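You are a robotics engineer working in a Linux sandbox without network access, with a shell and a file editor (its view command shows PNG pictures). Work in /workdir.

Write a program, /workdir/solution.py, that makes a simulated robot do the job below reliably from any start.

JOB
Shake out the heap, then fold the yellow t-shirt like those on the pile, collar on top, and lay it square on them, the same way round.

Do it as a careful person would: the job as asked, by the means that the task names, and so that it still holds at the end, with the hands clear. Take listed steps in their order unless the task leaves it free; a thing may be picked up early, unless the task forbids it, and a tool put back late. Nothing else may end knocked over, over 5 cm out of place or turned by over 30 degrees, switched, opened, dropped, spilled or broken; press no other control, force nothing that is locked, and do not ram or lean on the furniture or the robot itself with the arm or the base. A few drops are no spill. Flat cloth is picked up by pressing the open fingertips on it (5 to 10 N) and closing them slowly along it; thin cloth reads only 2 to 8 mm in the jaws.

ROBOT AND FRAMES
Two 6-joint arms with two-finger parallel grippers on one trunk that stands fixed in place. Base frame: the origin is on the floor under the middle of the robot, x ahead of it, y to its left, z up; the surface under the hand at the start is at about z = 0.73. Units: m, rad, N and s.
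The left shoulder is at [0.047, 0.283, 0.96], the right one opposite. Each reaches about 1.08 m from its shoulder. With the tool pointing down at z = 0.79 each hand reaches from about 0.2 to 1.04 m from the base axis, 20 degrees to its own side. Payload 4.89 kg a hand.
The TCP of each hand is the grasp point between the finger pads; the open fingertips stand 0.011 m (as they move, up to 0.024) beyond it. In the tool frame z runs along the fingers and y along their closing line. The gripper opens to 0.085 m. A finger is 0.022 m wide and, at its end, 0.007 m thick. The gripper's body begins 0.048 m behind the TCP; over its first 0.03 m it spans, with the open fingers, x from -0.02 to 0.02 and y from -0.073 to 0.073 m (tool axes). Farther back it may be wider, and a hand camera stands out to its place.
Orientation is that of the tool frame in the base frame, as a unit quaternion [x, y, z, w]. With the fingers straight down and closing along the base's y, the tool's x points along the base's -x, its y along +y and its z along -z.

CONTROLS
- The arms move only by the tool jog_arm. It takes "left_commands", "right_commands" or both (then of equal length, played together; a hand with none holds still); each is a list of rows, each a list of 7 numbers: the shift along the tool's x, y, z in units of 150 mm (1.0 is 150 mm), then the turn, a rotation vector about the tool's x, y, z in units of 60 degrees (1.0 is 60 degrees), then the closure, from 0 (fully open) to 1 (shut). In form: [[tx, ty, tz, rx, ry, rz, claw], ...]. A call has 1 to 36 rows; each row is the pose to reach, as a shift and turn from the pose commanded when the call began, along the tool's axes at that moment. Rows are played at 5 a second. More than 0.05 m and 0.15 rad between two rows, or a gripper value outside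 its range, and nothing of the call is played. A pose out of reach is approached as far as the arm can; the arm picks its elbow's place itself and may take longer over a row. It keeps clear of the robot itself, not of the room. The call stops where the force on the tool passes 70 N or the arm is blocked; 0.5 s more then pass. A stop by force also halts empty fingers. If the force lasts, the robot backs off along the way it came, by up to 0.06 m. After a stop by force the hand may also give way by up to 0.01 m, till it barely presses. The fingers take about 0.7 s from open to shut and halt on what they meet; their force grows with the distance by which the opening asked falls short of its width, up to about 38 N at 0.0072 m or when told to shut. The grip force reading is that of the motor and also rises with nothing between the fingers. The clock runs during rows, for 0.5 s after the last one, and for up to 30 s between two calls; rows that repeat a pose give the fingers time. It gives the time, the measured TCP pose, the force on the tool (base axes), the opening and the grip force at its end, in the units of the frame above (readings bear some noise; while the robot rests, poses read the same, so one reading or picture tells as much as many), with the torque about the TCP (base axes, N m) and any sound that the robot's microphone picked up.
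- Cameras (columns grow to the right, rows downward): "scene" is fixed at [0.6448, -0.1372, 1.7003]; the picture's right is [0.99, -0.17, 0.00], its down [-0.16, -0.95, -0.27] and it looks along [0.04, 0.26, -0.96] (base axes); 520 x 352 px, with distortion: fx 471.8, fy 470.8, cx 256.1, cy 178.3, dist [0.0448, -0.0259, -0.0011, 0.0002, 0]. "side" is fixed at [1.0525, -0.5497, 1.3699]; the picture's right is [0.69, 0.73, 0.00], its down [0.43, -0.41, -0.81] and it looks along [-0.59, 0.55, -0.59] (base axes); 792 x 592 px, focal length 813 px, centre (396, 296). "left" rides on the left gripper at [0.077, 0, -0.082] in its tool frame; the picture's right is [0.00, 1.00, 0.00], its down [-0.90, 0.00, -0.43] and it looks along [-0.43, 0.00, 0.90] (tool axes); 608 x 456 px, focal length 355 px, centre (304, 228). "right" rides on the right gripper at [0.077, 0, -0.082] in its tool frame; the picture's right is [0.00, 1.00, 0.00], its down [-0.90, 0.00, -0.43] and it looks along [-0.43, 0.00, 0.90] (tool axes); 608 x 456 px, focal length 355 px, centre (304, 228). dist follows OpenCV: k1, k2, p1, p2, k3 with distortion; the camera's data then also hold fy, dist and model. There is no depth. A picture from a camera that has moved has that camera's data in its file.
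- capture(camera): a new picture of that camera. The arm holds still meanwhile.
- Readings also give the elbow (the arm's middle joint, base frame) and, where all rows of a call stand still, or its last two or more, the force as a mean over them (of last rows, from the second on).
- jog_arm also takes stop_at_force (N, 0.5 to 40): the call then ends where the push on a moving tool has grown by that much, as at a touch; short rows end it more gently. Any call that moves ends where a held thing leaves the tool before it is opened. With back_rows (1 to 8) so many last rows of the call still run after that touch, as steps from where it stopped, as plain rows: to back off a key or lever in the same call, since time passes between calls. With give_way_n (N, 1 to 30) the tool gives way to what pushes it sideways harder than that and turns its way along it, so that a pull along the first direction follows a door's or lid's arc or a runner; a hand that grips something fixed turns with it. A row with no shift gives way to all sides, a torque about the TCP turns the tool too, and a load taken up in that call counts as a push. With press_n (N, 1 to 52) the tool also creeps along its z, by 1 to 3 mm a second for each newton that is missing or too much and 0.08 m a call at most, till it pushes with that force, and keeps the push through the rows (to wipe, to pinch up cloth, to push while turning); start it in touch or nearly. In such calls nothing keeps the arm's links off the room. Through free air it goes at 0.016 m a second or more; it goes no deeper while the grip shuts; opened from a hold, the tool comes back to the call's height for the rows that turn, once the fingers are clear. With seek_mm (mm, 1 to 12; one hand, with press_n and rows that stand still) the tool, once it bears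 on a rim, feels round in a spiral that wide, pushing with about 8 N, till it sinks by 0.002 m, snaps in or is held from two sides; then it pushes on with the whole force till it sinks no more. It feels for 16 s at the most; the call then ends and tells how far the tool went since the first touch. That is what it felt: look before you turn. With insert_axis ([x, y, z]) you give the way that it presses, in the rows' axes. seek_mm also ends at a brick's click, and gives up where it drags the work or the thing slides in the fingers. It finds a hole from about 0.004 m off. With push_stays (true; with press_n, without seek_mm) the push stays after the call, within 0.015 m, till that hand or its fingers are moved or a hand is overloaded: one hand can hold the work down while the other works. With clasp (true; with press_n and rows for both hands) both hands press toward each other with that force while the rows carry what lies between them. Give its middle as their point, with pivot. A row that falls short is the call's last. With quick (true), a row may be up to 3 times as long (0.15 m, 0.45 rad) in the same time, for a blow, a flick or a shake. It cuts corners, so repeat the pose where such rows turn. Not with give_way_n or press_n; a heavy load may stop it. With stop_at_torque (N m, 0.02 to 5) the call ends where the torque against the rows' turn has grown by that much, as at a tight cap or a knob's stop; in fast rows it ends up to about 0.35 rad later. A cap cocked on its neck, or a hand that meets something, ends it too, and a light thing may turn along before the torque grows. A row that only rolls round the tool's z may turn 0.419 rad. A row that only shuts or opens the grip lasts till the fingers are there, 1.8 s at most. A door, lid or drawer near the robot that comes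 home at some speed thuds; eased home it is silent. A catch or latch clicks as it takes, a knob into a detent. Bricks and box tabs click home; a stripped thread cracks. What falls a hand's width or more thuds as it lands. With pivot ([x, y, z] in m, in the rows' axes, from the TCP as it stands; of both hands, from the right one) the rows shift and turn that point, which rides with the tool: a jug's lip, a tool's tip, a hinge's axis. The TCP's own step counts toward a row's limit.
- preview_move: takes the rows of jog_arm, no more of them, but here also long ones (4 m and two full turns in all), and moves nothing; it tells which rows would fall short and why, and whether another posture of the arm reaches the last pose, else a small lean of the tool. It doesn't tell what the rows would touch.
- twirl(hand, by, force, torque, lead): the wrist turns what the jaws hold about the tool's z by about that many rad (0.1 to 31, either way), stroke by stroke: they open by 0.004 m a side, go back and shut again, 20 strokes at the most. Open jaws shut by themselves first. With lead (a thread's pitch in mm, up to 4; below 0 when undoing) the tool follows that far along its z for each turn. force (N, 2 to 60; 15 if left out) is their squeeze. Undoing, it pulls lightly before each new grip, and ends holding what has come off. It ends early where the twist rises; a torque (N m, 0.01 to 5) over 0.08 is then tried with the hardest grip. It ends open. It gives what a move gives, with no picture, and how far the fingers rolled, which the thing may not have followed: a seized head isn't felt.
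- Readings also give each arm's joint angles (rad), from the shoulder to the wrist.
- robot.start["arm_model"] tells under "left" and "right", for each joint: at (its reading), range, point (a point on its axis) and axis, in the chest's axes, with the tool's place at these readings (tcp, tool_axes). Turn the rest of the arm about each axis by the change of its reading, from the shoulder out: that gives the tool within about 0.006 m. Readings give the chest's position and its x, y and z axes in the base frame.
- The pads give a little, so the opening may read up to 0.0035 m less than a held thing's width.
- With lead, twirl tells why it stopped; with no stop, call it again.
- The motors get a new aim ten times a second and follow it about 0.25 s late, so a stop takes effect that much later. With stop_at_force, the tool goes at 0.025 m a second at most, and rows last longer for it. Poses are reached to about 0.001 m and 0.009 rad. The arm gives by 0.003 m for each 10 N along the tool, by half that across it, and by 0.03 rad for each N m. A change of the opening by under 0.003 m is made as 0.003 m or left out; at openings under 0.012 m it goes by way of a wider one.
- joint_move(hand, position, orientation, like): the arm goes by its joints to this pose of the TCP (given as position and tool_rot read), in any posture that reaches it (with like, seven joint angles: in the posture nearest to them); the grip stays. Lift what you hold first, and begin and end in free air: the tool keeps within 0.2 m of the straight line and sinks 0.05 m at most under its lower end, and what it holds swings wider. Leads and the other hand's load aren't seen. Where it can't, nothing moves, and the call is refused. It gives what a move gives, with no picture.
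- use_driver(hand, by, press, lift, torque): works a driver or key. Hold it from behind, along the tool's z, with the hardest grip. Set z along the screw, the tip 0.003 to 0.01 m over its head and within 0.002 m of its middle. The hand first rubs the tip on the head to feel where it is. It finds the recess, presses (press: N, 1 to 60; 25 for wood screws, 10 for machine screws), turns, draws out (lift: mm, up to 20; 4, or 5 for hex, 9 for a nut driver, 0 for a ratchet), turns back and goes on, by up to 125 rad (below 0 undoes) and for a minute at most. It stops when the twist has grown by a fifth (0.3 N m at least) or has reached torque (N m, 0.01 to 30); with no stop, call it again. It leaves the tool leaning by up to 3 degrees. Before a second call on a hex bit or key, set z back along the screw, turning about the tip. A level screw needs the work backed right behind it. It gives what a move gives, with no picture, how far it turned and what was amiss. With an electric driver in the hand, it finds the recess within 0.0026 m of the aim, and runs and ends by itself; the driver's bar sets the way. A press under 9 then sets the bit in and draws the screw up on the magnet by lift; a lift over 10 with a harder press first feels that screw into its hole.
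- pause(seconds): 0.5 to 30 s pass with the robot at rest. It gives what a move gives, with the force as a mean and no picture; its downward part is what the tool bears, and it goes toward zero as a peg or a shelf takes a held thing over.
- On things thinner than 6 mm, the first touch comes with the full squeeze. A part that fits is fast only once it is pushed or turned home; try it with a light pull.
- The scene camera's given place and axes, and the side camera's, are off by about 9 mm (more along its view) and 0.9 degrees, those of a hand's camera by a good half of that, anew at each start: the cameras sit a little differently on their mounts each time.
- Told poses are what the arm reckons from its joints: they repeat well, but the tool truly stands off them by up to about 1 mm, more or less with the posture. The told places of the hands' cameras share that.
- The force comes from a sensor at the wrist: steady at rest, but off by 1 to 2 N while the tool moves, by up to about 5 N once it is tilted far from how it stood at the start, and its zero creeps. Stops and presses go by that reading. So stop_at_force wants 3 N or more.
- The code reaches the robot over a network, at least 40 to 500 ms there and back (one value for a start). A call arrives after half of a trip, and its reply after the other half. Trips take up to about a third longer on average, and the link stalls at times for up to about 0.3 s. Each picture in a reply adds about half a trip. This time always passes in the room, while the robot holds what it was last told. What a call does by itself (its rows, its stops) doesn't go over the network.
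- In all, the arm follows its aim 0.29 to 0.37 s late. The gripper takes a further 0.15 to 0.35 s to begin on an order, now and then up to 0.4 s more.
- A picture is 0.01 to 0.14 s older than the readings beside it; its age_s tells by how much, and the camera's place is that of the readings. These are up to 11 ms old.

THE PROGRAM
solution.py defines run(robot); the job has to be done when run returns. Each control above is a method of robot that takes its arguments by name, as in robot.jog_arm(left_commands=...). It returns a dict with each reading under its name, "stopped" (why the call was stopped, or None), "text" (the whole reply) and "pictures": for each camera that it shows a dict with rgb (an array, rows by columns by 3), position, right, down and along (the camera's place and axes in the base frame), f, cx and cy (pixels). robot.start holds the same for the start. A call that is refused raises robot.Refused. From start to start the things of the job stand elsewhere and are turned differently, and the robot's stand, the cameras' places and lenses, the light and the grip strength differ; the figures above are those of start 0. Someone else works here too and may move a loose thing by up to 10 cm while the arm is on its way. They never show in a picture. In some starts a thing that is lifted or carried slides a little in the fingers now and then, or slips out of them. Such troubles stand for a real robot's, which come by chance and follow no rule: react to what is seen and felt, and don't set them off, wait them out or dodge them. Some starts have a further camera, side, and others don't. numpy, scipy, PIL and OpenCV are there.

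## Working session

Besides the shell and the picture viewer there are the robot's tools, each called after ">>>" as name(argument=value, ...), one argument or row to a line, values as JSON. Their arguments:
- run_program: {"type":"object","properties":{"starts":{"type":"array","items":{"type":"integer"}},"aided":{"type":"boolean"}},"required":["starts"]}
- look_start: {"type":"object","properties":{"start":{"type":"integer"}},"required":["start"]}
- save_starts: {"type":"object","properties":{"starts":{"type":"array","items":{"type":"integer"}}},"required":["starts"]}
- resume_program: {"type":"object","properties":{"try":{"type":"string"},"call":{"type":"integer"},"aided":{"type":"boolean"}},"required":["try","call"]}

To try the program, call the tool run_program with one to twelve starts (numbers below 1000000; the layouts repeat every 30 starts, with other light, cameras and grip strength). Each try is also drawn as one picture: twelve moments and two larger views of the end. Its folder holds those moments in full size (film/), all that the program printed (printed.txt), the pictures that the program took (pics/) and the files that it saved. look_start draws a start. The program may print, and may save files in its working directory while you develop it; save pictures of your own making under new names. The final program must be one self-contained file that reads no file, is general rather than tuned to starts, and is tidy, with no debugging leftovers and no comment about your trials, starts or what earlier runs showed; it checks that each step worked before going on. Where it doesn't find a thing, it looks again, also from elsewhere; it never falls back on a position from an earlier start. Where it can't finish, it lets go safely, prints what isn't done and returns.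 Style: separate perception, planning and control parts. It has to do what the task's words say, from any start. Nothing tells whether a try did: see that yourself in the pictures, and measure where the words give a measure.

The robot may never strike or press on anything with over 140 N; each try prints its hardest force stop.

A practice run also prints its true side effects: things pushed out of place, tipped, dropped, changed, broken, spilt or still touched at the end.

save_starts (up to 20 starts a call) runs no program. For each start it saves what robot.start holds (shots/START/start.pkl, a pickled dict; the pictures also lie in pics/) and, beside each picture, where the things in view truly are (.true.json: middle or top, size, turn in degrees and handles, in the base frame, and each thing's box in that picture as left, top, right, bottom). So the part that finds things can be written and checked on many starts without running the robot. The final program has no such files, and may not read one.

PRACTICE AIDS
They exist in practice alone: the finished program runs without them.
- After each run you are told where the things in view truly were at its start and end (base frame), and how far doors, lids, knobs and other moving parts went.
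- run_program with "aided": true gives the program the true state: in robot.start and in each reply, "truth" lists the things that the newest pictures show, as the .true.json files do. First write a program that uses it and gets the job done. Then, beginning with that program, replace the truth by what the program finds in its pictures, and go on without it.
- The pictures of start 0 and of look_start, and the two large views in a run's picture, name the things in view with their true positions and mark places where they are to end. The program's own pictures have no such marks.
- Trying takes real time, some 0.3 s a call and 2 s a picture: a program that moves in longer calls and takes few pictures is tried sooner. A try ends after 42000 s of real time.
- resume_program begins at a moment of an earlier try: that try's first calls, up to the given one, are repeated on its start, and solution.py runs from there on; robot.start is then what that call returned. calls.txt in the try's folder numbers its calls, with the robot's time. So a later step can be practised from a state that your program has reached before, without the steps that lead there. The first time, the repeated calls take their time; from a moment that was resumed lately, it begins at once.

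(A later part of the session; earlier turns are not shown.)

```bash
cd /workdir && sed -n 930,1330p solution.py
```

```text
    def way(self):
        return subdivide({"right": self.poses(self.track(self.steering))}, 0.03, 0.2)["right"]

    def first_way(self, floor):
        """The way with the pinch before it, from which the hand comes to its lean by degrees."""
        way, trail = self.way(), direction(self.trail)
        way[:, PITCH:GAP] *= np.minimum(1, (distance_to_go(way)[0] - distance_to_go(way)) / 0.08)[:, None]
        return [*pinch(self.grip - 0.01 * trail, trail, 0.052, floor + 0.003), *way[1:]]


# ---------------------------------------------------------------- control: the hands

class Hands:
    """Plays ways of poses on the robot and keeps track of where the hands are."""

    def __init__(self, robot):
        self.robot, self.reading = robot, robot.start
        self.now = {side: self.measured(side, pose((0, 0), 0)) for side in SIDES}

    def holds(self, side):
        return 0.0008 < self.reading[side + "_opening"] < 0.016

    def measured(self, side, like):
        rot = Rotation.from_quat(self.reading[side + "_tool_rot"]).as_matrix()
        return pose_of(vec(*self.reading[side + "_position"]), rot, like)

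    def commands(self, side, way):
        (start, *tcps), (turned, *rots) = frames(np.array([self.now[side], *way]))
        return [[*map(float, turned.T @ (tcp - start) / 0.15),
                 *map(float, Rotation.from_matrix(turned.T @ rot).as_rotvec() / (math.pi / 3)),
                 float(np.clip(1 - (1 - row[SHUT]) * row[GAP] / WIDE_OPEN, 0, 1))]
                for tcp, rot, row in zip(tcps, rots, way)]

    def jog(self, rows, options):
        """One call of jog_arm; tells whether it ran to its end."""
        commands = {side + "_commands": self.commands(side, way) for side, way in rows.items()}
        self.reading = self.robot.jog_arm(**commands, **options)
        cut_short = bool(self.reading["stopped"]) or "hand out of reach" in self.reading["text"]
        for side, way in rows.items():
            actual = self.measured(side, way[-1])
            free = not way[-1, SHUT] and way[-1, H] > 0.09
            astray = free and length(actual[:YAW] - way[-1, :YAW]) > 0.002
            self.now[side] = actual if cut_short or astray else way[-1].copy()
            if cut_short:
                self.now[side][SHUT] = self.reading[side + "_opening"] < 0.016
        return not cut_short

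    def play(self, ways, step=0.044, **options):
        """Moves the hands along their ways; tells whether they got to the end."""
        rows = subdivide({side: np.array([self.now[side], *way]) for side, way in ways.items()}, step, 0.13)
        return all(self.jog({side: way[first:first + 36] for side, way in rows.items()}, options)
                   for first in range(1, len(next(iter(rows.values()))), 36))

    def travel(self, goals):
        """Takes the empty hands through free air to these poses."""
        for _ in range(3):
            if self.play(plan_travel(self.now, goals)):
                return
        raise Trouble("an arm does not get where it should")

    def carry(self, ways, step=0.035, **options):
        if not self.play(ways, step, **options):
            raise self.cut_short()

    def cut_short(self):
        return Mishap(f"the move was cut short ({self.reading['stopped'] or 'out of reach'})")

    def lost_hold(self):
        return "left the tool" in str(self.reading["stopped"])

    def check_grip(self, sides):
        if not all(self.holds(side) for side in sides):
            raise Mishap("a hand has no cloth")

    def let_go(self):
        """Sets down what the hands hold, opens them and lifts them clear."""
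        ways = {}
        for side, now in self.now.items():
            if now[SHUT] or now[H] < HOVER:
                low = raised(now, min(0.0, 0.1 - now[H]) if self.holds(side) else 0.0)
                opened = low * (1 - np.eye(8)[SHUT])
                ways[side] = [low, opened, raised(opened, max(0.02, 0.15 - low[H]))]
        if ways:
            self.play(ways)

    def picture(self):
        picture = self.robot.capture(camera="right")["pictures"]["right"]
        tool = frames(self.measured("right", self.now["right"]))
        return {**picture, "tool": tool, "opening": self.reading["right_opening"]}


# ---------------------------------------------------------------- control: looking

# Places of the hand for a search, and slants for measuring the pile: distance, yaw, pitch, up, aside.
OVERVIEWS = ((0.48, -0.6), (0.5, -0.08), (0.62, -0.45), (0.55, 0.12), (0.4, -0.88), (0.38, -0.3))
PILE_VIEWS = ((0.45, -1.3, -0.05, 0.25, 0.0), (0.3, -0.3, 0.5, 0.35, 0.3),
              (0.3, 0.3, -0.4, 0.2, -0.3), (0.47, 1.57, -0.05, 0.35, 0.25))


class Eye:
    """Takes the right hand's camera where it sees things."""

    def __init__(self, hands):
        self.hands, self.mount, self.overviews = hands, np.zeros(6), []

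    def view(self):
        return View(self.hands.picture(), self.mount)

    def view_from(self, goal, y):
        self.hands.travel({"right": goal, "left": parked("left", y)})
        return self.view()

    def above(self, xy, size):
        return self.view_from(plan_look(xy, size / 0.76, (0.0, 1.57)), xy[1])

    def search(self, wanted, name, first=0):
        """Looks over the table from one place after another; gives the middle of the cloth that is wanted."""
        for place in OVERVIEWS[first:] + OVERVIEWS[:first]:
            self.overviews.append(self.view_from(pose(place, 0.5, 0, -0.05), max(0.1, place[1])))
            for blob in yellow_blobs(self.overviews[-1:], Chart((0.7, -0.3), 0.85, 0.004), 0.03):
                if wanted(blob):
                    return blob.centre
        raise Trouble(f"the {name} is not to be seen")

    def pile(self):
        """Finds and measures the pile, and by it the camera's error."""
        for attempt in range(3):
            xy = self.search(lambda blob: blob.fill > 0.84 and 0.025 < blob.area < 0.055 and blob.centre[1] < -0.25,
                             "pile", 2 * attempt % len(OVERVIEWS))
            views = [self.view_from(plan_look(xy, distance, (yaw,), *aim), 0.1) for distance, yaw, *aim in PILE_VIEWS]
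            views.append(self.overviews[-1])
            mount, height, misfit = calibrate(views, xy, 0.04)
            from_above = [view for view in views if view.position[2] > TABLE + 0.33]
            pile = pile_top(from_above, xy, height) if misfit < 2 else None
            if pile:
                self.mount = mount
                return pile, chest_print(views[0], pile.centre, pile.axis, height)
        raise Trouble("the pile cannot be measured")

    def find_shirt(self, pile):
        return self.search(lambda blob: blob.area > 0.015 and pile.distance(blob.centre) > 0.08, "shirt", 1)

    def shirt(self, xy, size, height, pile):
        """A view of the whole shirt, which is expected round xy, and its blob."""
        for _ in range(4):
            view = self.above(xy, size)
            blobs = [b for b in yellow_blobs([view], Chart(xy, 0.44), height) if pile.distance(b.centre) > 0.08]
            if blobs and blobs[0].whole:
                return view, blobs[0]
            xy, size = blobs[0].centre if blobs else self.find_shirt(pile), min(0.56, size + 0.08)
        raise Trouble("the shirt is not to be seen whole")


# ---------------------------------------------------------------- control: the job

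TRIES = 4
TOLERANCE = 0.025  # how far a corner of the shirt may lie off the pile's


class Job:
    """The steps of the job; each looks, acts and looks again till its part is done."""

    def __init__(self, robot):
        self.hands = Hands(robot)
        self.eye = Eye(self.hands)
        self.deeper = 0.0
        self.pile = self.pile_print = self.layout = None
        self.place = self.shirt = self.blob = None

    def attempt(self, action, *arguments):
        """Tells whether the action went through; if not, the hands are left open and clear."""
        try:
            action(*arguments)
            return True
        except Mishap as mishap:
            print(f"Looking again, as {mishap}.")
            self.hands.let_go()
            return False

    def look(self, xy, size, height=0.004):
        view, self.blob = self.eye.shirt(xy, size, height, self.pile)
        return view

    def grasp(self, ways, sides=SIDES, on_pile=False):
        """Follows the ways till the fingers hold the cloth; gives the rest of them."""
        hands = self.hands
        plan = plan_hands(ways, hands.now, sides, either_way=len(sides) == 2 or on_pile)
        hands.travel({side: way[0] for side, way in plan.items()})
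        if "right" in plan and not on_pile and outline_shift(self.eye.view(), self.blob, plan["right"][0, :H]) > 0.015:
            raise Mishap("the shirt has been moved")
        shut = int(next(iter(plan.values()))[:, SHUT].argmax())
        deeper = 0.0 if on_pile else self.deeper
        hands.carry({side: raised(way[1:shut + 1], -deeper) for side, way in plan.items()}, 0.044)
        if not all(map(hands.holds, plan)):
            self.deeper = min(self.deeper + 0.0015, 0.006)
        hands.check_grip(plan)
        return {side: way[shut + 1:] for side, way in plan.items()}

    def move_cloth(self, ways, step=0.035):
        """Follows the ways; if a hand loses its cloth, the other goes on when well on its way, else back."""
        hands, rest = self.hands, self.grasp(ways)
        if hands.play(rest, step):
            return
        if not hands.lost_hold():
            raise hands.cut_short()
        side, way = next(iter(rest.items()))
        held = way[way[:, SHUT] > 0, :YAW]
        reached = int(length(held - hands.now[side][:YAW]).argmin())
        if reached < len(held) / 2:
            hands.carry({side: [*way[reached::-1], *release(way[0])] for side, way in rest.items()}, step)
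            raise Mishap("a hand has lost its cloth")
        hands.carry({side: way[reached + 1:] for side, way in rest.items()}, step)

    def survey(self):
        """Finds the pile and the heap, and chooses where on the table to work."""
        self.pile, self.pile_print = self.eye.pile()
        self.place = self.eye.find_shirt(self.pile)
        self.layout = Layout(table_top(self.eye.overviews, self.pile), self.pile)

    def shake(self, size):
        """Lifts the heap by its two ends, shakes it and lays it down stretched."""
        hands, xy = self.hands, self.place
        views = [self.eye.view_from(plan_look(xy, size / 0.76, (0.4,), -0.15, 0.25, aside), xy[1])
                 for aside in (0.2, -0.1)]
        self.blob = blob_near(views, xy, 0.004)
        if self.blob is None or not self.blob.whole:
            raise Mishap("the heap is not where it was")
        rest = self.grasp(shake_ways(sorted(farthest_ends(self.blob), key=lambda end: -end[0][1]), self.layout.line))
        top = int(rest["right"][:, H].argmax())
        hands.carry({side: way[:top + 1] for side, way in rest.items()}, 0.044)
        hands.carry({side: [raised(way[top], rise) for rise in (-0.06, 0.03, -0.06, 0.03, 0, 0)]
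                     for side, way in rest.items()}, 0.14, quick=True)
        hands.check_grip(SIDES)
        hands.carry({side: way[top + 1:] for side, way in rest.items()}, 0.04)

    def stroke_sleeve(self, sign):
        way = plan_hands([sleeve_way(self.shirt, sign)], self.hands.now, ("right",))["right"]
        self.hands.travel({"right": way[0]})
        self.hands.carry({"right": way[1:]}, 0.025)

    def lay_out_sleeves(self):
        """Strokes a sleeve that lies on the back off it; tells whether both sleeves show then."""
        for sign in (-1, 1, -1, 1):
            if sleeve_reach(self.shirt, self.blob, sign) < 0.03:
                before = self.blob
                self.attempt(self.stroke_sleeve, sign)
                self.look(self.shirt.centre, 0.55)
                self.shirt = follow(self.shirt, before, self.blob, -sign)
        return min(sleeve_reach(self.shirt, self.blob, sign) for sign in (-1, 1)) > 0.015

    def shake_out(self):
        """Shakes the heap till its hem shows, then spreads the shirt by the hem till it lies open."""
        layout, size, hem, hem_side, spread = self.layout, 0.32, None, None, False
        for _ in range(2 * TRIES):
            if hem is None:
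                spread = False
                if self.attempt(self.shake, size):
                    self.place, hem_side = layout.line + vec(0.14, 0), vec(1, 0)
            elif self.attempt(self.move_cloth, spread_ways(hem, layout), 0.04):
                hem_side, spread = direction(layout.angle), True
                self.place = layout.foot - 0.2 * hem_side
            view = self.look(self.place, 0.5 if spread else 0.42)
            self.place, size = self.blob.centre, self.blob.length + 0.08
            hem = None if hem_side is None else find_hem(self.blob, hem_side)
            if spread and hem is not None:
                self.shirt = spread_shirt(self.blob, hem)
                if lies_open(self.shirt, self.blob):
                    if chest_print(view, self.shirt.centre, self.shirt.axis, 0.004):
                        raise Trouble("the shirt lies face up")
                    if self.lay_out_sleeves():
                        return
        raise Trouble("the shirt does not come to lie open")

    def fold_side(self, sign):
        """Folds one side in, till nothing of it sticks out."""
        for tries_left in range(TRIES, -1, -1):
            pull = self.layout.pull_needed(self.shirt) if sign < 0 else 0.0
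            ways = side_fold_ways(self.shirt, self.blob, sign, self.pile.width, pull)
            if not ways:
                return
            if tries_left:
                before = self.blob
                self.attempt(self.move_cloth, ways)
                aside, size = (0.05, 0.42) if sign < 0 else (0.0, 0.36)
                self.look(self.shirt.at(0, aside - pull), size, 0.006)
                self.shirt = follow(self.shirt, before, self.blob, -sign)
        raise Trouble("a side does not stay folded")

    def fold_end(self):
        """Takes the collar's end over onto the hem's; gives the box round what lies there then."""
        strip = straight_sides(self.blob.rim, self.shirt.axis)
        strip = centred(strip, self.blob, strip.length * vec(-0.4, -0.33, 0.3, 0.38))
        self.attempt(self.move_cloth, cross_fold_ways(strip, self.blob, self.pile.length), 0.04)
        self.look(strip.at(-0.13), 0.33, height=0.012)
        box = straight_sides(self.blob.rim, self.shirt.axis)
        self.shirt = self.shirt.placed((0, 0), box.centre, heading(box.axis))
        return box

    def fold(self):
        """Lays both sides onto the back, and then the collar's end over the hem's."""
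        for _ in range(TRIES):
            self.fold_side(-1)
            self.fold_side(1)
            packet = self.fold_end()
            if packet.length < 0.8 * self.shirt.length:
                break
        if not is_neat(packet, self.blob, self.pile):
            raise Trouble("the shirt does not come to lie neatly folded")

    def confirm_pile(self):
        """Measures the pile anew if it has been moved."""
        pile = self.pile
        seen = chest_print(self.eye.above(pile.centre, 0.33), pile.centre, pile.axis, pile.height)
        if not seen or not self.pile_print or abs(seen[0].corners() - self.pile_print[0].corners()).max() > 0.006:
            self.pile, self.pile_print = self.eye.pile()

    def tow(self, tow, dot):
        """Draws the shirt onto the pile, steering by where the print's dot trails behind the hand."""
        hands, sign, to_dot = self.hands, np.sign(tow.spot[1]), dot - tow.spot
        on_pile = self.pile.distance(tow.grip) < 0
        way = self.grasp([tow.first_way((self.pile.height + 0.008) * on_pile)], ("right",), on_pile)["right"]
        for to_go in () if on_pile else (0.26, 0.17, 0.11, 0.05):
            ahead = distance_to_go(way) > to_go
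            if ahead.sum() < 2:
                continue
            hands.carry({"right": way[ahead]})
            hands.check_grip(["right"])
            way, grip = way[~ahead], hands.now["right"]
            expected = grip[YAW] + math.pi / 2 + heading(to_dot) - heading(-tow.spot)
            bearing = dot_bearing(self.eye.view(), grip[:YAW] + vec(0, 0, TABLE), length(to_dot), expected)
            angle = (expected - TOW_LAG if bearing is None else bearing) - heading(to_dot)
            tow = Tow(tow.packet.placed(tow.spot, grip[:H], angle), self.pile, sign)
            way = plan_hands([tow.way()], hands.now, ("right",), either_way=False)["right"][1:]
        hands.carry({"right": [*way, *release(way[-1], 0.045)]})

    def measure_packet(self, xy, axis):
        """The folded shirt on the table, and the place of the print's dot in its frame."""
        view = self.look(xy, 0.33, height=0.012)
        packet = straight_sides(self.blob.rim, axis)
        seen = chest_print(view, packet.centre, packet.axis, 0.025)
        if not seen:
            raise Trouble("the folded shirt does not show its front")
        return packet, packet.local(seen[1])

    def find_packet(self, packet, dot):
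        """Where the folded shirt lies now, told by its print; and how far any cloth reaches beyond the pile."""
        pile = self.pile
        for xy in (pile.centre, self.hands.now["right"][:H], packet.centre):
            view = self.eye.above(xy, 0.36)
            seen = chest_print(view, xy, pile.axis, pile.height + 0.028)
            if seen:
                overhang = pile.distance(blob_near([view], seen[1], pile.height + 0.015).rim).max()
                return packet.placed(dot, seen[1], heading(seen[0].axis)), overhang
        raise Trouble("the folded shirt is not to be seen")

    def stack(self):
        """Tows the folded shirt onto the pile, and draws it straight there if need be."""
        self.confirm_pile()
        xy, axis = self.shirt.centre, -self.shirt.axis
        for _ in range(TRIES):
            packet, dot = self.measure_packet(xy, axis)
            if self.attempt(self.tow, Tow(packet, self.pile, -1), dot):
                break
            hand = self.hands.now["right"]
            if self.pile.distance(hand[:H]) < 0.02:
                break
            trail = hand[YAW] + math.pi / 2
            xy, axis = hand[:H] + 0.11 * direction(trail), direction(trail - math.atan2(packet.width, packet.length))
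        else:
            raise Trouble("the folded shirt does not stay in the hand")
        for tries_left in range(TRIES - 1, -1, -1):
            packet, overhang = self.find_packet(packet, dot)
            error = off_square(packet, self.pile)
            if error < TOLERANCE or not tries_left:
                break
            tows = [tow for tow in (Tow(packet, self.pile, sign) for sign in (1, -1))
                    if self.pile.distance(tow.grip) < -0.005 and off_square(tow.outcome, self.pile) < error - 0.005]
            if not tows:
                break
            self.attempt(self.tow, min(tows, key=lambda tow: off_square(tow.outcome, self.pile)), dot)
        if max(error, overhang - 0.005) > TOLERANCE:
            raise Trouble(f"a corner lies {max(error, overhang):.3f} m off the pile's")


def run(robot):
    job = Job(robot)
    steps = ((job.survey, "finding the pile and the heap"), (job.shake_out, "shaking out the heap"),
             (job.fold, "folding the shirt"), (job.stack, "laying it square on the pile"))
    for done, (step, _) in enumerate(steps):
        try:
            step()
        except Exception as trouble:  # whatever ends the job, the hands must let go
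            print(f"Not done: {', '.join(name for _, name in steps[done:])}; {trouble}.")
            with contextlib.suppress(robot.Refused):
                job.hands.let_go()
            return
    print("The shirt lies folded on the pile.")
```

>>> run_program(
  starts=[10035,10037,10044,10045,10046,10048,10027,10047,10020,10030,10039,10023],
  aided=false,
)

```text
start 10035: the program ran to its end; ended at 188 s after 68 calls; force stops 0; side effects: none; picture: runs/039_start10035/film.png
truly, at the start (base frame, m): yellow t-shirt middle [0.709, 0.008, 0.762], its own corners (two of the hem, then the upper outer ends) [[0.63, 0.008, 0.731], [0.703, 0.012, 0.731], [0.754, -0.093, 0.731], [0.658, 0.088, 0.731]], the middle of its top edge [0.792, -0.018, 0.735], 20% lying open; red tape gun middle [0.706, 0.474, 0.759], turned 10.0 degrees
truly, at the end (base frame, m): yellow t-shirt middle [0.575, -0.604, 0.794], its own corners (two of the hem, then the upper outer ends) [[0.615, -0.591, 0.796], [0.615, -0.651, 0.796], [0.583, -0.612, 0.792], [0.599, -0.646, 0.803]], the middle of its top edge [0.681, -0.644, 0.781], 27% lying open; folded yellow t-shirt middle [0.581, -0.61, 0.769], turned -110.0 degrees; folded yellow t-shirt middle [0.589, -0.606, 0.748], turned -113.0 degrees; pile board middle [0.588, -0.607, 0.734], turned -111.0 degrees; red tape gun middle [0.706, 0.474, 0.759], turned 10.0 degrees
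The shirt lies folded on the pile.

start 10037: the program ran to its end; ended at 159 s after 67 calls; force stops 0; side effects: none; picture: runs/039_start10037/film.png
truly, at the start (base frame, m): yellow t-shirt middle [0.677, -0.121, 0.762], its own corners (two of the hem, then the upper outer ends) [[0.6, -0.104, 0.731], [0.672, -0.115, 0.731], [0.698, -0.229, 0.731], [0.646, -0.032, 0.731]], the middle of its top edge [0.752, -0.165, 0.735], 20% lying open; red tape gun middle [0.656, 0.374, 0.759], turned 10.0 degrees; folded yellow t-shirt middle [0.513, -0.644, 0.769], turned -86.0 degrees; folded yellow t-shirt middle [0.518, -0.638, 0.748], turned -88.0 degrees; pile board middle [0.518, -0.639, 0.734], turned -87.0 degrees
truly, at the end (base frame, m): yellow t-shirt middle [0.51, -0.649, 0.794], its own corners (two of the hem, then the upper outer ends) [[0.567, -0.622, 0.793], [0.553, -0.673, 0.795], [0.54, -0.625, 0.789], [0.538, -0.681, 0.804]], the middle of its top edge [0.626, -0.654, 0.781], 28% lying open; red tape gun middle [0.656, 0.374, 0.759], turned 10.0 degrees; folded yellow t-shirt middle [0.513, -0.645, 0.769], turned -86.0 degrees; folded yellow t-shirt middle [0.518, -0.638, 0.748], turned -88.0 degrees; pile board middle [0.518, -0.639, 0.734], turned -87.0 degrees
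The shirt lies folded on the pile.

start 10044: the program ran to its end; ended at 175 s after 67 calls; force stops 0; side effects: none; picture: runs/039_start10044/film.png
truly, at the start (base frame, m): yellow t-shirt middle [0.6, -0.017, 0.762], its own corners (two of the hem, then the upper outer ends) [[0.526, 0.011, 0.731], [0.596, -0.01, 0.731], [0.606, -0.127, 0.731], [0.581, 0.076, 0.731]], the middle of its top edge [0.668, -0.07, 0.735], 20% lying open; red tape gun middle [0.606, 0.474, 0.759], turned 10.0 degrees
truly, at the end (base frame, m): yellow t-shirt middle [0.534, -0.57, 0.794], its own corners (two of the hem, then the upper outer ends) [[0.565, -0.524, 0.797], [0.593, -0.576, 0.795], [0.548, -0.612, 0.789], [0.549, -0.576, 0.798]], the middle of its top edge [0.642, -0.537, 0.781], 28% lying open; folded yellow t-shirt middle [0.535, -0.569, 0.769], turned -72.0 degrees; red tape gun middle [0.606, 0.474, 0.759], turned 10.0 degrees; folded yellow t-shirt middle [0.538, -0.561, 0.748], turned -74.0 degrees; pile board middle [0.538, -0.563, 0.734], turned -73.0 degrees
The shirt lies folded on the pile.

start 10045: the program ran to its end; ended at 179 s after 68 calls; force stops 0; side effects: none; picture: runs/039_start10045/film.png
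truly, at the start (base frame, m): yellow t-shirt middle [0.794, -0.018, 0.762], its own corners (two of the hem, then the upper outer ends) [[0.717, 0.001, 0.731], [0.788, -0.012, 0.731], [0.812, -0.127, 0.731], [0.764, 0.072, 0.731]], the middle of its top edge [0.867, -0.064, 0.735], 21% lying open; red tape gun middle [0.756, 0.474, 0.759], turned 10.0 degrees
truly, at the end (base frame, m): yellow t-shirt middle [0.612, -0.557, 0.795], its own corners (two of the hem, then the upper outer ends) [[0.685, -0.521, 0.792], [0.661, -0.596, 0.796], [0.589, -0.6, 0.788], [0.619, -0.522, 0.799]], the middle of its top edge [0.719, -0.584, 0.781], 27% lying open; folded yellow t-shirt middle [0.621, -0.564, 0.769], turned -104.0 degrees; folded yellow t-shirt middle [0.628, -0.559, 0.748], turned -106.0 degrees; pile board middle [0.627, -0.56, 0.734], turned -105.0 degrees; red tape gun middle [0.756, 0.474, 0.759], turned 10.0 degrees
The shirt lies folded on the pile.

start 10046: the program ran to its end; ended at 187 s after 68 calls; force stops 0; side effects: none; picture: runs/039_start10046/film.png
truly, at the start (base frame, m): yellow t-shirt middle [0.611, -0.135, 0.762], its own corners (two of the hem, then the upper outer ends) [[0.538, -0.166, 0.731], [0.603, -0.134, 0.731], [0.69, -0.211, 0.731], [0.533, -0.081, 0.731]], the middle of its top edge [0.697, -0.128, 0.735], 21% lying open; red tape gun middle [0.656, 0.324, 0.759], turned 10.0 degrees
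truly, at the end (base frame, m): yellow t-shirt middle [0.608, -0.782, 0.795], its own corners (two of the hem, then the upper outer ends) [[0.677, -0.748, 0.793], [0.664, -0.807, 0.796], [0.61, -0.825, 0.791], [0.631, -0.848, 0.802]], the middle of its top edge [0.712, -0.812, 0.781], 26% lying open; red tape gun middle [0.656, 0.324, 0.759], turned 10.0 degrees; folded yellow t-shirt middle [0.612, -0.782, 0.769], turned -103.0 degrees; folded yellow t-shirt middle [0.619, -0.778, 0.748], turned -106.0 degrees; pile board middle [0.618, -0.779, 0.734], turned -104.0 degrees
The shirt lies folded on the pile.

start 10048: the program ran to its end; ended at 166 s after 67 calls; force stops 0; side effects: none; picture: runs/039_start10048/film.png
truly, at the start (base frame, m): yellow t-shirt middle [0.708, 0.085, 0.762], its own corners (two of the hem, then the upper outer ends) [[0.631, 0.103, 0.731], [0.703, 0.091, 0.731], [0.728, -0.023, 0.731], [0.677, 0.174, 0.731]], the middle of its top edge [0.783, 0.04, 0.735], 20% lying open; red tape gun middle [0.656, 0.524, 0.759], turned 10.0 degrees
truly, at the end (base frame, m): yellow t-shirt middle [0.479, -0.629, 0.793], its own corners (two of the hem, then the upper outer ends) [[0.531, -0.58, 0.797], [0.549, -0.654, 0.797], [0.491, -0.683, 0.788], [0.517, -0.649, 0.806]], the middle of its top edge [0.595, -0.628, 0.78], 28% lying open; folded yellow t-shirt middle [0.48, -0.623, 0.769], turned -84.0 degrees; folded yellow t-shirt middle [0.485, -0.616, 0.748], turned -86.0 degrees; pile board middle [0.485, -0.618, 0.734], turned -85.0 degrees; red tape gun middle [0.656, 0.524, 0.759], turned 10.0 degrees
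The shirt lies folded on the pile.

start 10027: the program ran to its end; ended at 182 s after 67 calls; force stops 0; side effects: none; picture: runs/039_start10027/film.png
truly, at the start (base frame, m): yellow t-shirt middle [0.754, 0.187, 0.762], its own corners (two of the hem, then the upper outer ends) [[0.676, 0.172, 0.731], [0.747, 0.189, 0.731], [0.816, 0.095, 0.731], [0.689, 0.256, 0.731]], the middle of its top edge [0.84, 0.175, 0.735], 20% lying open; red tape gun middle [0.706, 0.674, 0.759], turned 10.0 degrees; folded yellow t-shirt middle [0.633, -0.364, 0.769], turned -104.0 degrees; folded yellow t-shirt middle [0.64, -0.36, 0.748], turned -107.0 degrees; pile board middle [0.639, -0.361, 0.734], turned -105.0 degrees
truly, at the end (base frame, m): yellow t-shirt middle [0.631, -0.369, 0.795], its own corners (two of the hem, then the upper outer ends) [[0.679, -0.362, 0.797], [0.691, -0.412, 0.794], [0.639, -0.383, 0.789], [0.664, -0.353, 0.795]], the middle of its top edge [0.732, -0.408, 0.781], 25% lying open; folded yellow t-shirt middle [0.633, -0.364, 0.769], turned -104.0 degrees; folded yellow t-shirt middle [0.64, -0.36, 0.748], turned -107.0 degrees; pile board middle [0.639, -0.361, 0.734], turned -105.0 degrees
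The shirt lies folded on the pile.

start 10047: the program ran to its end; ended at 168 s after 67 calls; force stops 0; side effects: none; picture: runs/039_start10047/film.png
truly, at the start (base frame, m): yellow t-shirt middle [0.643, -0.034, 0.762], its own corners (two of the hem, then the upper outer ends) [[0.567, -0.011, 0.731], [0.638, -0.028, 0.731], [0.655, -0.144, 0.731], [0.618, 0.057, 0.731]], the middle of its top edge [0.714, -0.084, 0.735], 20% lying open; red tape gun middle [0.656, 0.424, 0.759], turned 10.0 degrees
truly, at the end (base frame, m): yellow t-shirt middle [0.563, -0.729, 0.794], its own corners (two of the hem, then the upper outer ends) [[0.595, -0.669, 0.792], [0.621, -0.729, 0.8], [0.588, -0.767, 0.789], [0.556, -0.671, 0.797]], the middle of its top edge [0.671, -0.693, 0.781], 29% lying open; folded yellow t-shirt middle [0.566, -0.732, 0.769], turned -66.0 degrees; red tape gun middle [0.656, 0.424, 0.759], turned 10.0 degrees; folded yellow t-shirt middle [0.569, -0.724, 0.748], turned -69.0 degrees; pile board middle [0.569, -0.726, 0.734], turned -68.0 degrees
The shirt lies folded on the pile.

start 10020: the program ran to its end; ended at 169 s after 67 calls; force stops 0; side effects: none; picture: runs/039_start10020/film.png
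truly, at the start (base frame, m): yellow t-shirt middle [0.791, -0.098, 0.762], its own corners (two of the hem, then the upper outer ends) [[0.716, -0.073, 0.731], [0.786, -0.092, 0.731], [0.801, -0.208, 0.731], [0.769, -0.006, 0.731]], the middle of its top edge [0.861, -0.15, 0.735], 20% lying open
truly, at the end (base frame, m): yellow t-shirt middle [0.676, -0.762, 0.793], its own corners (two of the hem, then the upper outer ends) [[0.711, -0.69, 0.792], [0.738, -0.789, 0.797], [0.68, -0.803, 0.789], [0.726, -0.768, 0.802]], the middle of its top edge [0.792, -0.734, 0.781], 29% lying open; pile board middle [0.69, -0.756, 0.734], turned -79.0 degrees; red tape gun middle [0.756, 0.374, 0.759], turned 10.0 degrees
The shirt lies folded on the pile.

start 10030: the program ran to its end; ended at 168 s after 67 calls; force stops 0; side effects: none; picture: runs/039_start10030/film.png
truly, at the start (base frame, m): yellow t-shirt middle [0.787, -0.048, 0.762], its own corners (two of the hem, then the upper outer ends) [[0.709, -0.036, 0.731], [0.781, -0.043, 0.731], [0.814, -0.155, 0.731], [0.75, 0.039, 0.731]], the middle of its top edge [0.864, -0.088, 0.735], 21% lying open; folded yellow t-shirt middle [0.605, -0.592, 0.769], turned -70.0 degrees; red tape gun middle [0.756, 0.424, 0.759], turned 10.0 degrees; folded yellow t-shirt middle [0.608, -0.585, 0.748], turned -72.0 degrees; pile board middle [0.609, -0.586, 0.734], turned -71.0 degrees
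truly, at the end (base frame, m): yellow t-shirt middle [0.599, -0.597, 0.794], its own corners (two of the hem, then the upper outer ends) [[0.639, -0.537, 0.799], [0.667, -0.602, 0.796], [0.626, -0.652, 0.795], [0.61, -0.579, 0.786]], the middle of its top edge [0.717, -0.577, 0.781], 28% lying open; folded yellow t-shirt middle [0.605, -0.593, 0.769], turned -70.0 degrees; folded yellow t-shirt middle [0.608, -0.585, 0.748], turned -72.0 degrees; pile board middle [0.609, -0.586, 0.734], turned -71.0 degrees; red tape gun middle [0.756, 0.424, 0.759], turned 10.0 degrees
Not done: laying it square on the pile; a corner lies 0.028 m off the pile's.

start 10039: the program ran to its end; ended at 163 s after 67 calls; force stops 0; side effects: none; picture: runs/039_start10039/film.png
truly, at the start (base frame, m): yellow t-shirt middle [0.645, -0.088, 0.762], its own corners (two of the hem, then the upper outer ends) [[0.568, -0.108, 0.731], [0.638, -0.086, 0.731], [0.712, -0.176, 0.731], [0.577, -0.023, 0.731]], the middle of its top edge [0.732, -0.095, 0.735], 20% lying open; folded yellow t-shirt middle [0.469, -0.641, 0.769], turned -69.0 degrees; folded yellow t-shirt middle [0.472, -0.633, 0.748], turned -71.0 degrees; pile board middle [0.472, -0.635, 0.734], turned -70.0 degrees; red tape gun middle [0.606, 0.374, 0.759], turned 10.0 degrees
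truly, at the end (base frame, m): yellow t-shirt middle [0.466, -0.643, 0.794], its own corners (two of the hem, then the upper outer ends) [[0.522, -0.573, 0.788], [0.529, -0.659, 0.796], [0.502, -0.709, 0.788], [0.496, -0.608, 0.795]], the middle of its top edge [0.577, -0.609, 0.779], 30% lying open; red tape gun middle [0.606, 0.374, 0.759], turned 10.0 degrees; folded yellow t-shirt middle [0.468, -0.643, 0.769], turned -69.0 degrees; folded yellow t-shirt middle [0.472, -0.633, 0.748], turned -71.0 degrees; pile board middle [0.472, -0.635, 0.734], turned -70.0 degrees
The shirt lies folded on the pile.

start 10023: the program ran to its end; ended at 191 s after 67 calls; force stops 0; side effects: none; picture: runs/039_start10023/film.png
truly, at the start (base frame, m): yellow t-shirt middle [0.778, -0.007, 0.762], its own corners (two of the hem, then the upper outer ends) [[0.699, -0.001, 0.731], [0.772, -0.003, 0.731], [0.814, -0.112, 0.731], [0.735, 0.077, 0.731]], the middle of its top edge [0.858, -0.041, 0.735], 21% lying open; red tape gun middle [0.756, 0.474, 0.759], turned 10.0 degrees
truly, at the end (base frame, m): yellow t-shirt middle [0.686, -0.688, 0.794], its own corners (two of the hem, then the upper outer ends) [[0.722, -0.634, 0.797], [0.76, -0.686, 0.801], [0.707, -0.746, 0.797], [0.688, -0.668, 0.795]], the middle of its top edge [0.795, -0.659, 0.781], 28% lying open; folded yellow t-shirt middle [0.689, -0.685, 0.769], turned -74.0 degrees; folded yellow t-shirt middle [0.693, -0.677, 0.748], turned -77.0 degrees; pile board middle [0.693, -0.679, 0.734], turned -76.0 degrees; red tape gun middle [0.756, 0.474, 0.759], turned 10.0 degrees
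The shirt lies folded on the pile.
```

```bash
cd /workdir && python3 tmp/judge.py 39
```

```text
10020 size 238 x 204 | past the edges: collar   8 left  12 crease   1 right   3 | turn  3 | past own sides  7 fill 0.88 | dot [-8.  0.] | 26 pics The shirt lies folded on the pile.
10023 size 230 x 193 | past the edges: collar   5 left   3 crease  -5 right   1 | turn  1 | past own sides  7 fill 0.89 | dot [-8. -2.] | 26 pics The shirt lies folded on the pile.
10027 size 229 x 189 | past the edges: collar   5 left  -7 crease  -5 right   7 | turn -1 | past own sides  7 fill 0.89 | dot [-8. -9.] | 26 pics The shirt lies folded on the pile.
10030 size 235 x 190 | past the edges: collar   7 left  -2 crease  -1 right   3 | turn -2 | past own sides  7 fill 0.90 | dot [-10. -14.] | 26 pics Not done: laying it square on the pile; a corner lies 0.028 m off the pile's.
10035 size 231 x 188 | past the edges: collar   4 left   4 crease  -2 right  -4 | turn  2 | past own sides  7 fill 0.91 | dot [-12.  -6.] | 26 pics The shirt lies folded on the pile.
10037 size 232 x 189 | past the edges: collar   6 left  -7 crease  -3 right   7 | turn -1 | past own sides  6 fill 0.91 | dot [ -7. -11.] | 26 pics The shirt lies folded on the pile.
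10039 size 235 x 198 | past the edges: collar   8 left   4 crease  -3 right   5 | turn  0 | past own sides  6 fill 0.91 | dot [-8. -7.] | 26 pics The shirt lies folded on the pile.
10044 size 229 x 190 | past the edges: collar   5 left  -2 crease  -6 right   3 | turn  1 | past own sides  5 fill 0.91 | dot [-8. -5.] | 26 pics The shirt lies folded on the pile.
10045 size 230 x 191 | past the edges: collar   2 left   5 crease  -1 right  -3 | turn  2 | past own sides  5 fill 0.89 | dot [-16.  -6.] | 26 pics The shirt lies folded on the pile.
10046 size 229 x 189 | past the edges: collar   5 left   2 crease  -5 right  -3 | turn  3 | past own sides  6 fill 0.88 | dot [-14.  -7.] | 26 pics The shirt lies folded on the pile.
10047 size 229 x 196 | past the edges: collar   6 left   6 crease  -6 right   1 | turn  2 | past own sides  5 fill 0.91 | dot [-5. -4.] | 26 pics The shirt lies folded on the pile.
10048 size 232 x 195 | past the edges: collar   9 left  -2 crease  -6 right   8 | turn -1 | past own sides  9 fill 0.90 | dot [-7. -7.] | 26 pics The shirt lies folded on the pile.
```

View /workdir/tmp/j.png

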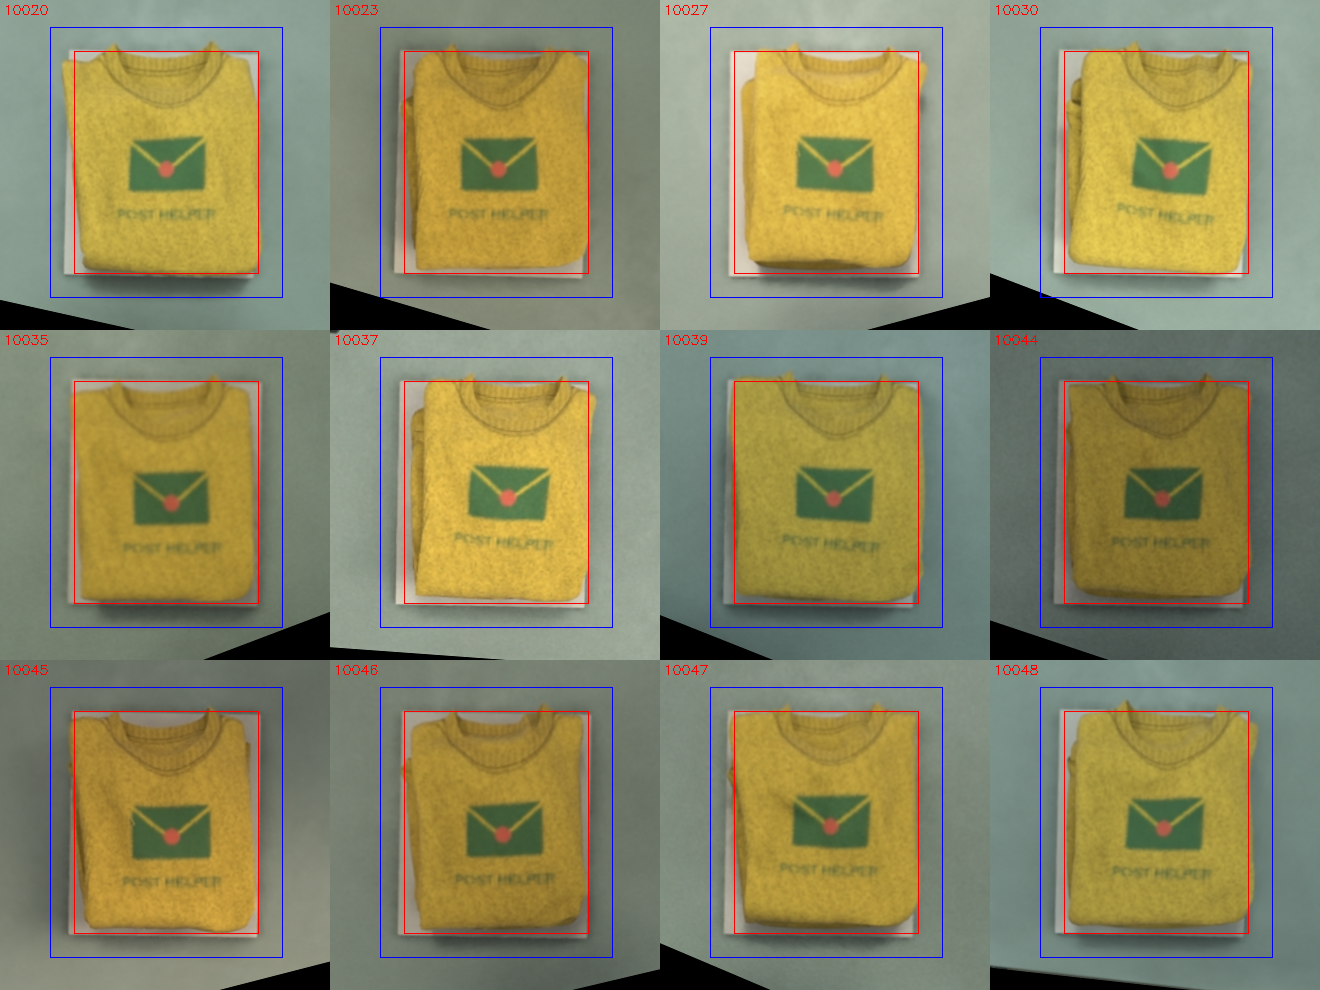

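View /workdir/runs/039_start10030/film.png

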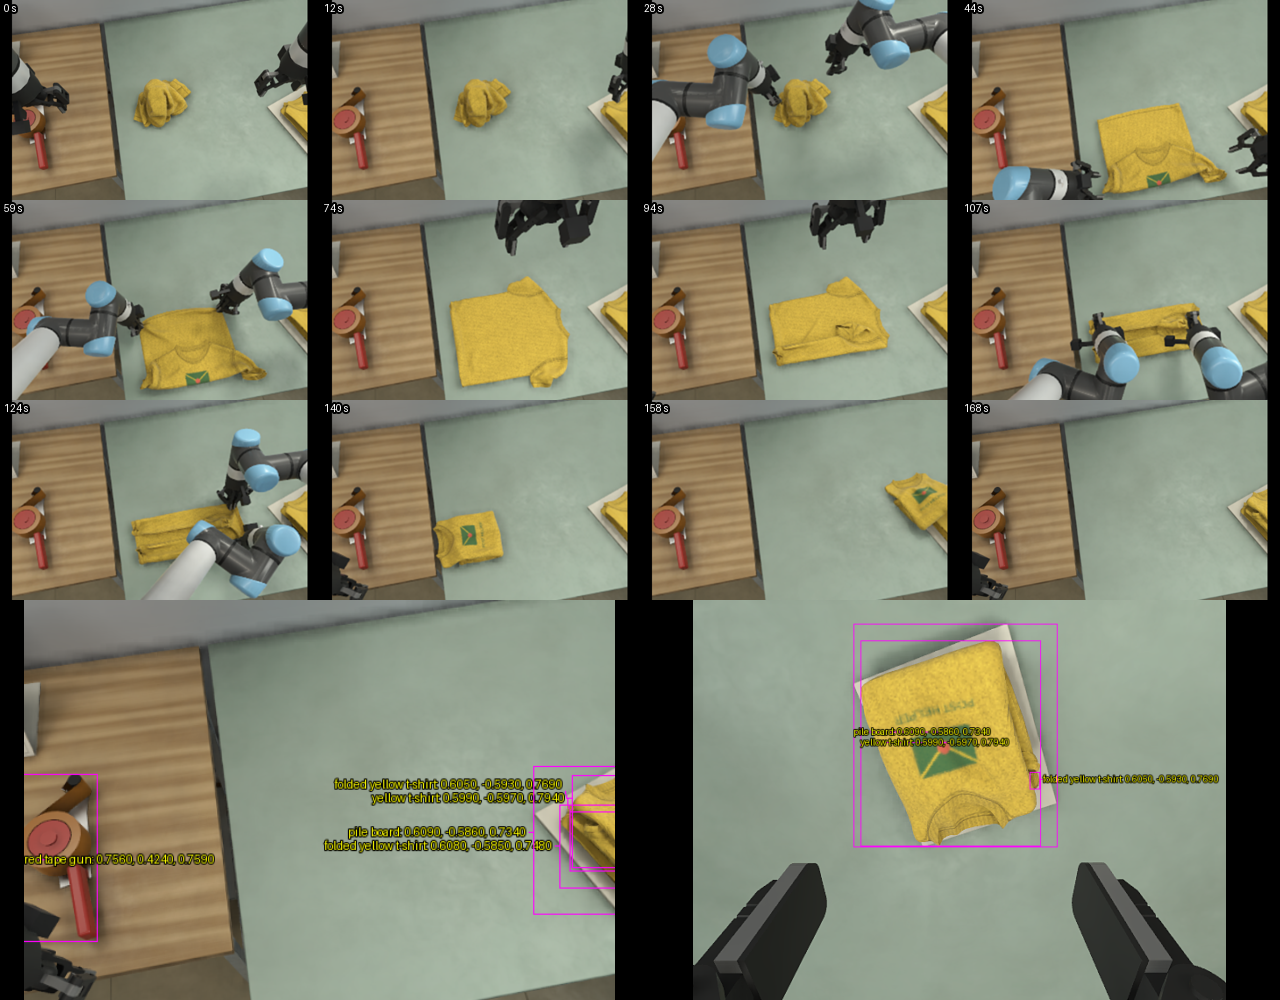

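```bash
cd /workdir && ls runs/039_start10030 runs/039_start10030/film && cat runs/039_start10030/printed.txt && cmp solution.py tmp/sol035.py && echo same && grep -nE "open\(|pickle|truth|import os|imwrite|savez" solution.py; python3 -m pyflakes solution.py 2>&1 | head
```

```text
runs/039_start10030:
calls.txt
film
film.png
pics
printed.txt
solution.py

runs/039_start10030/film:
00_0s.png
01_12s.png
02_28s.png
03_44s.png
04_59s.png
05_74s.png
06_94s.png
07_107s.png
08_124s.png
09_140s.png
10_158s.png
11_168s.png
Not done: laying it square on the pile; a corner lies 0.028 m off the pile's.
same
440:def lies_open(shirt, blob):
1197:                if lies_open(self.shirt, self.blob):
python3.13: No module named pyflakes
```

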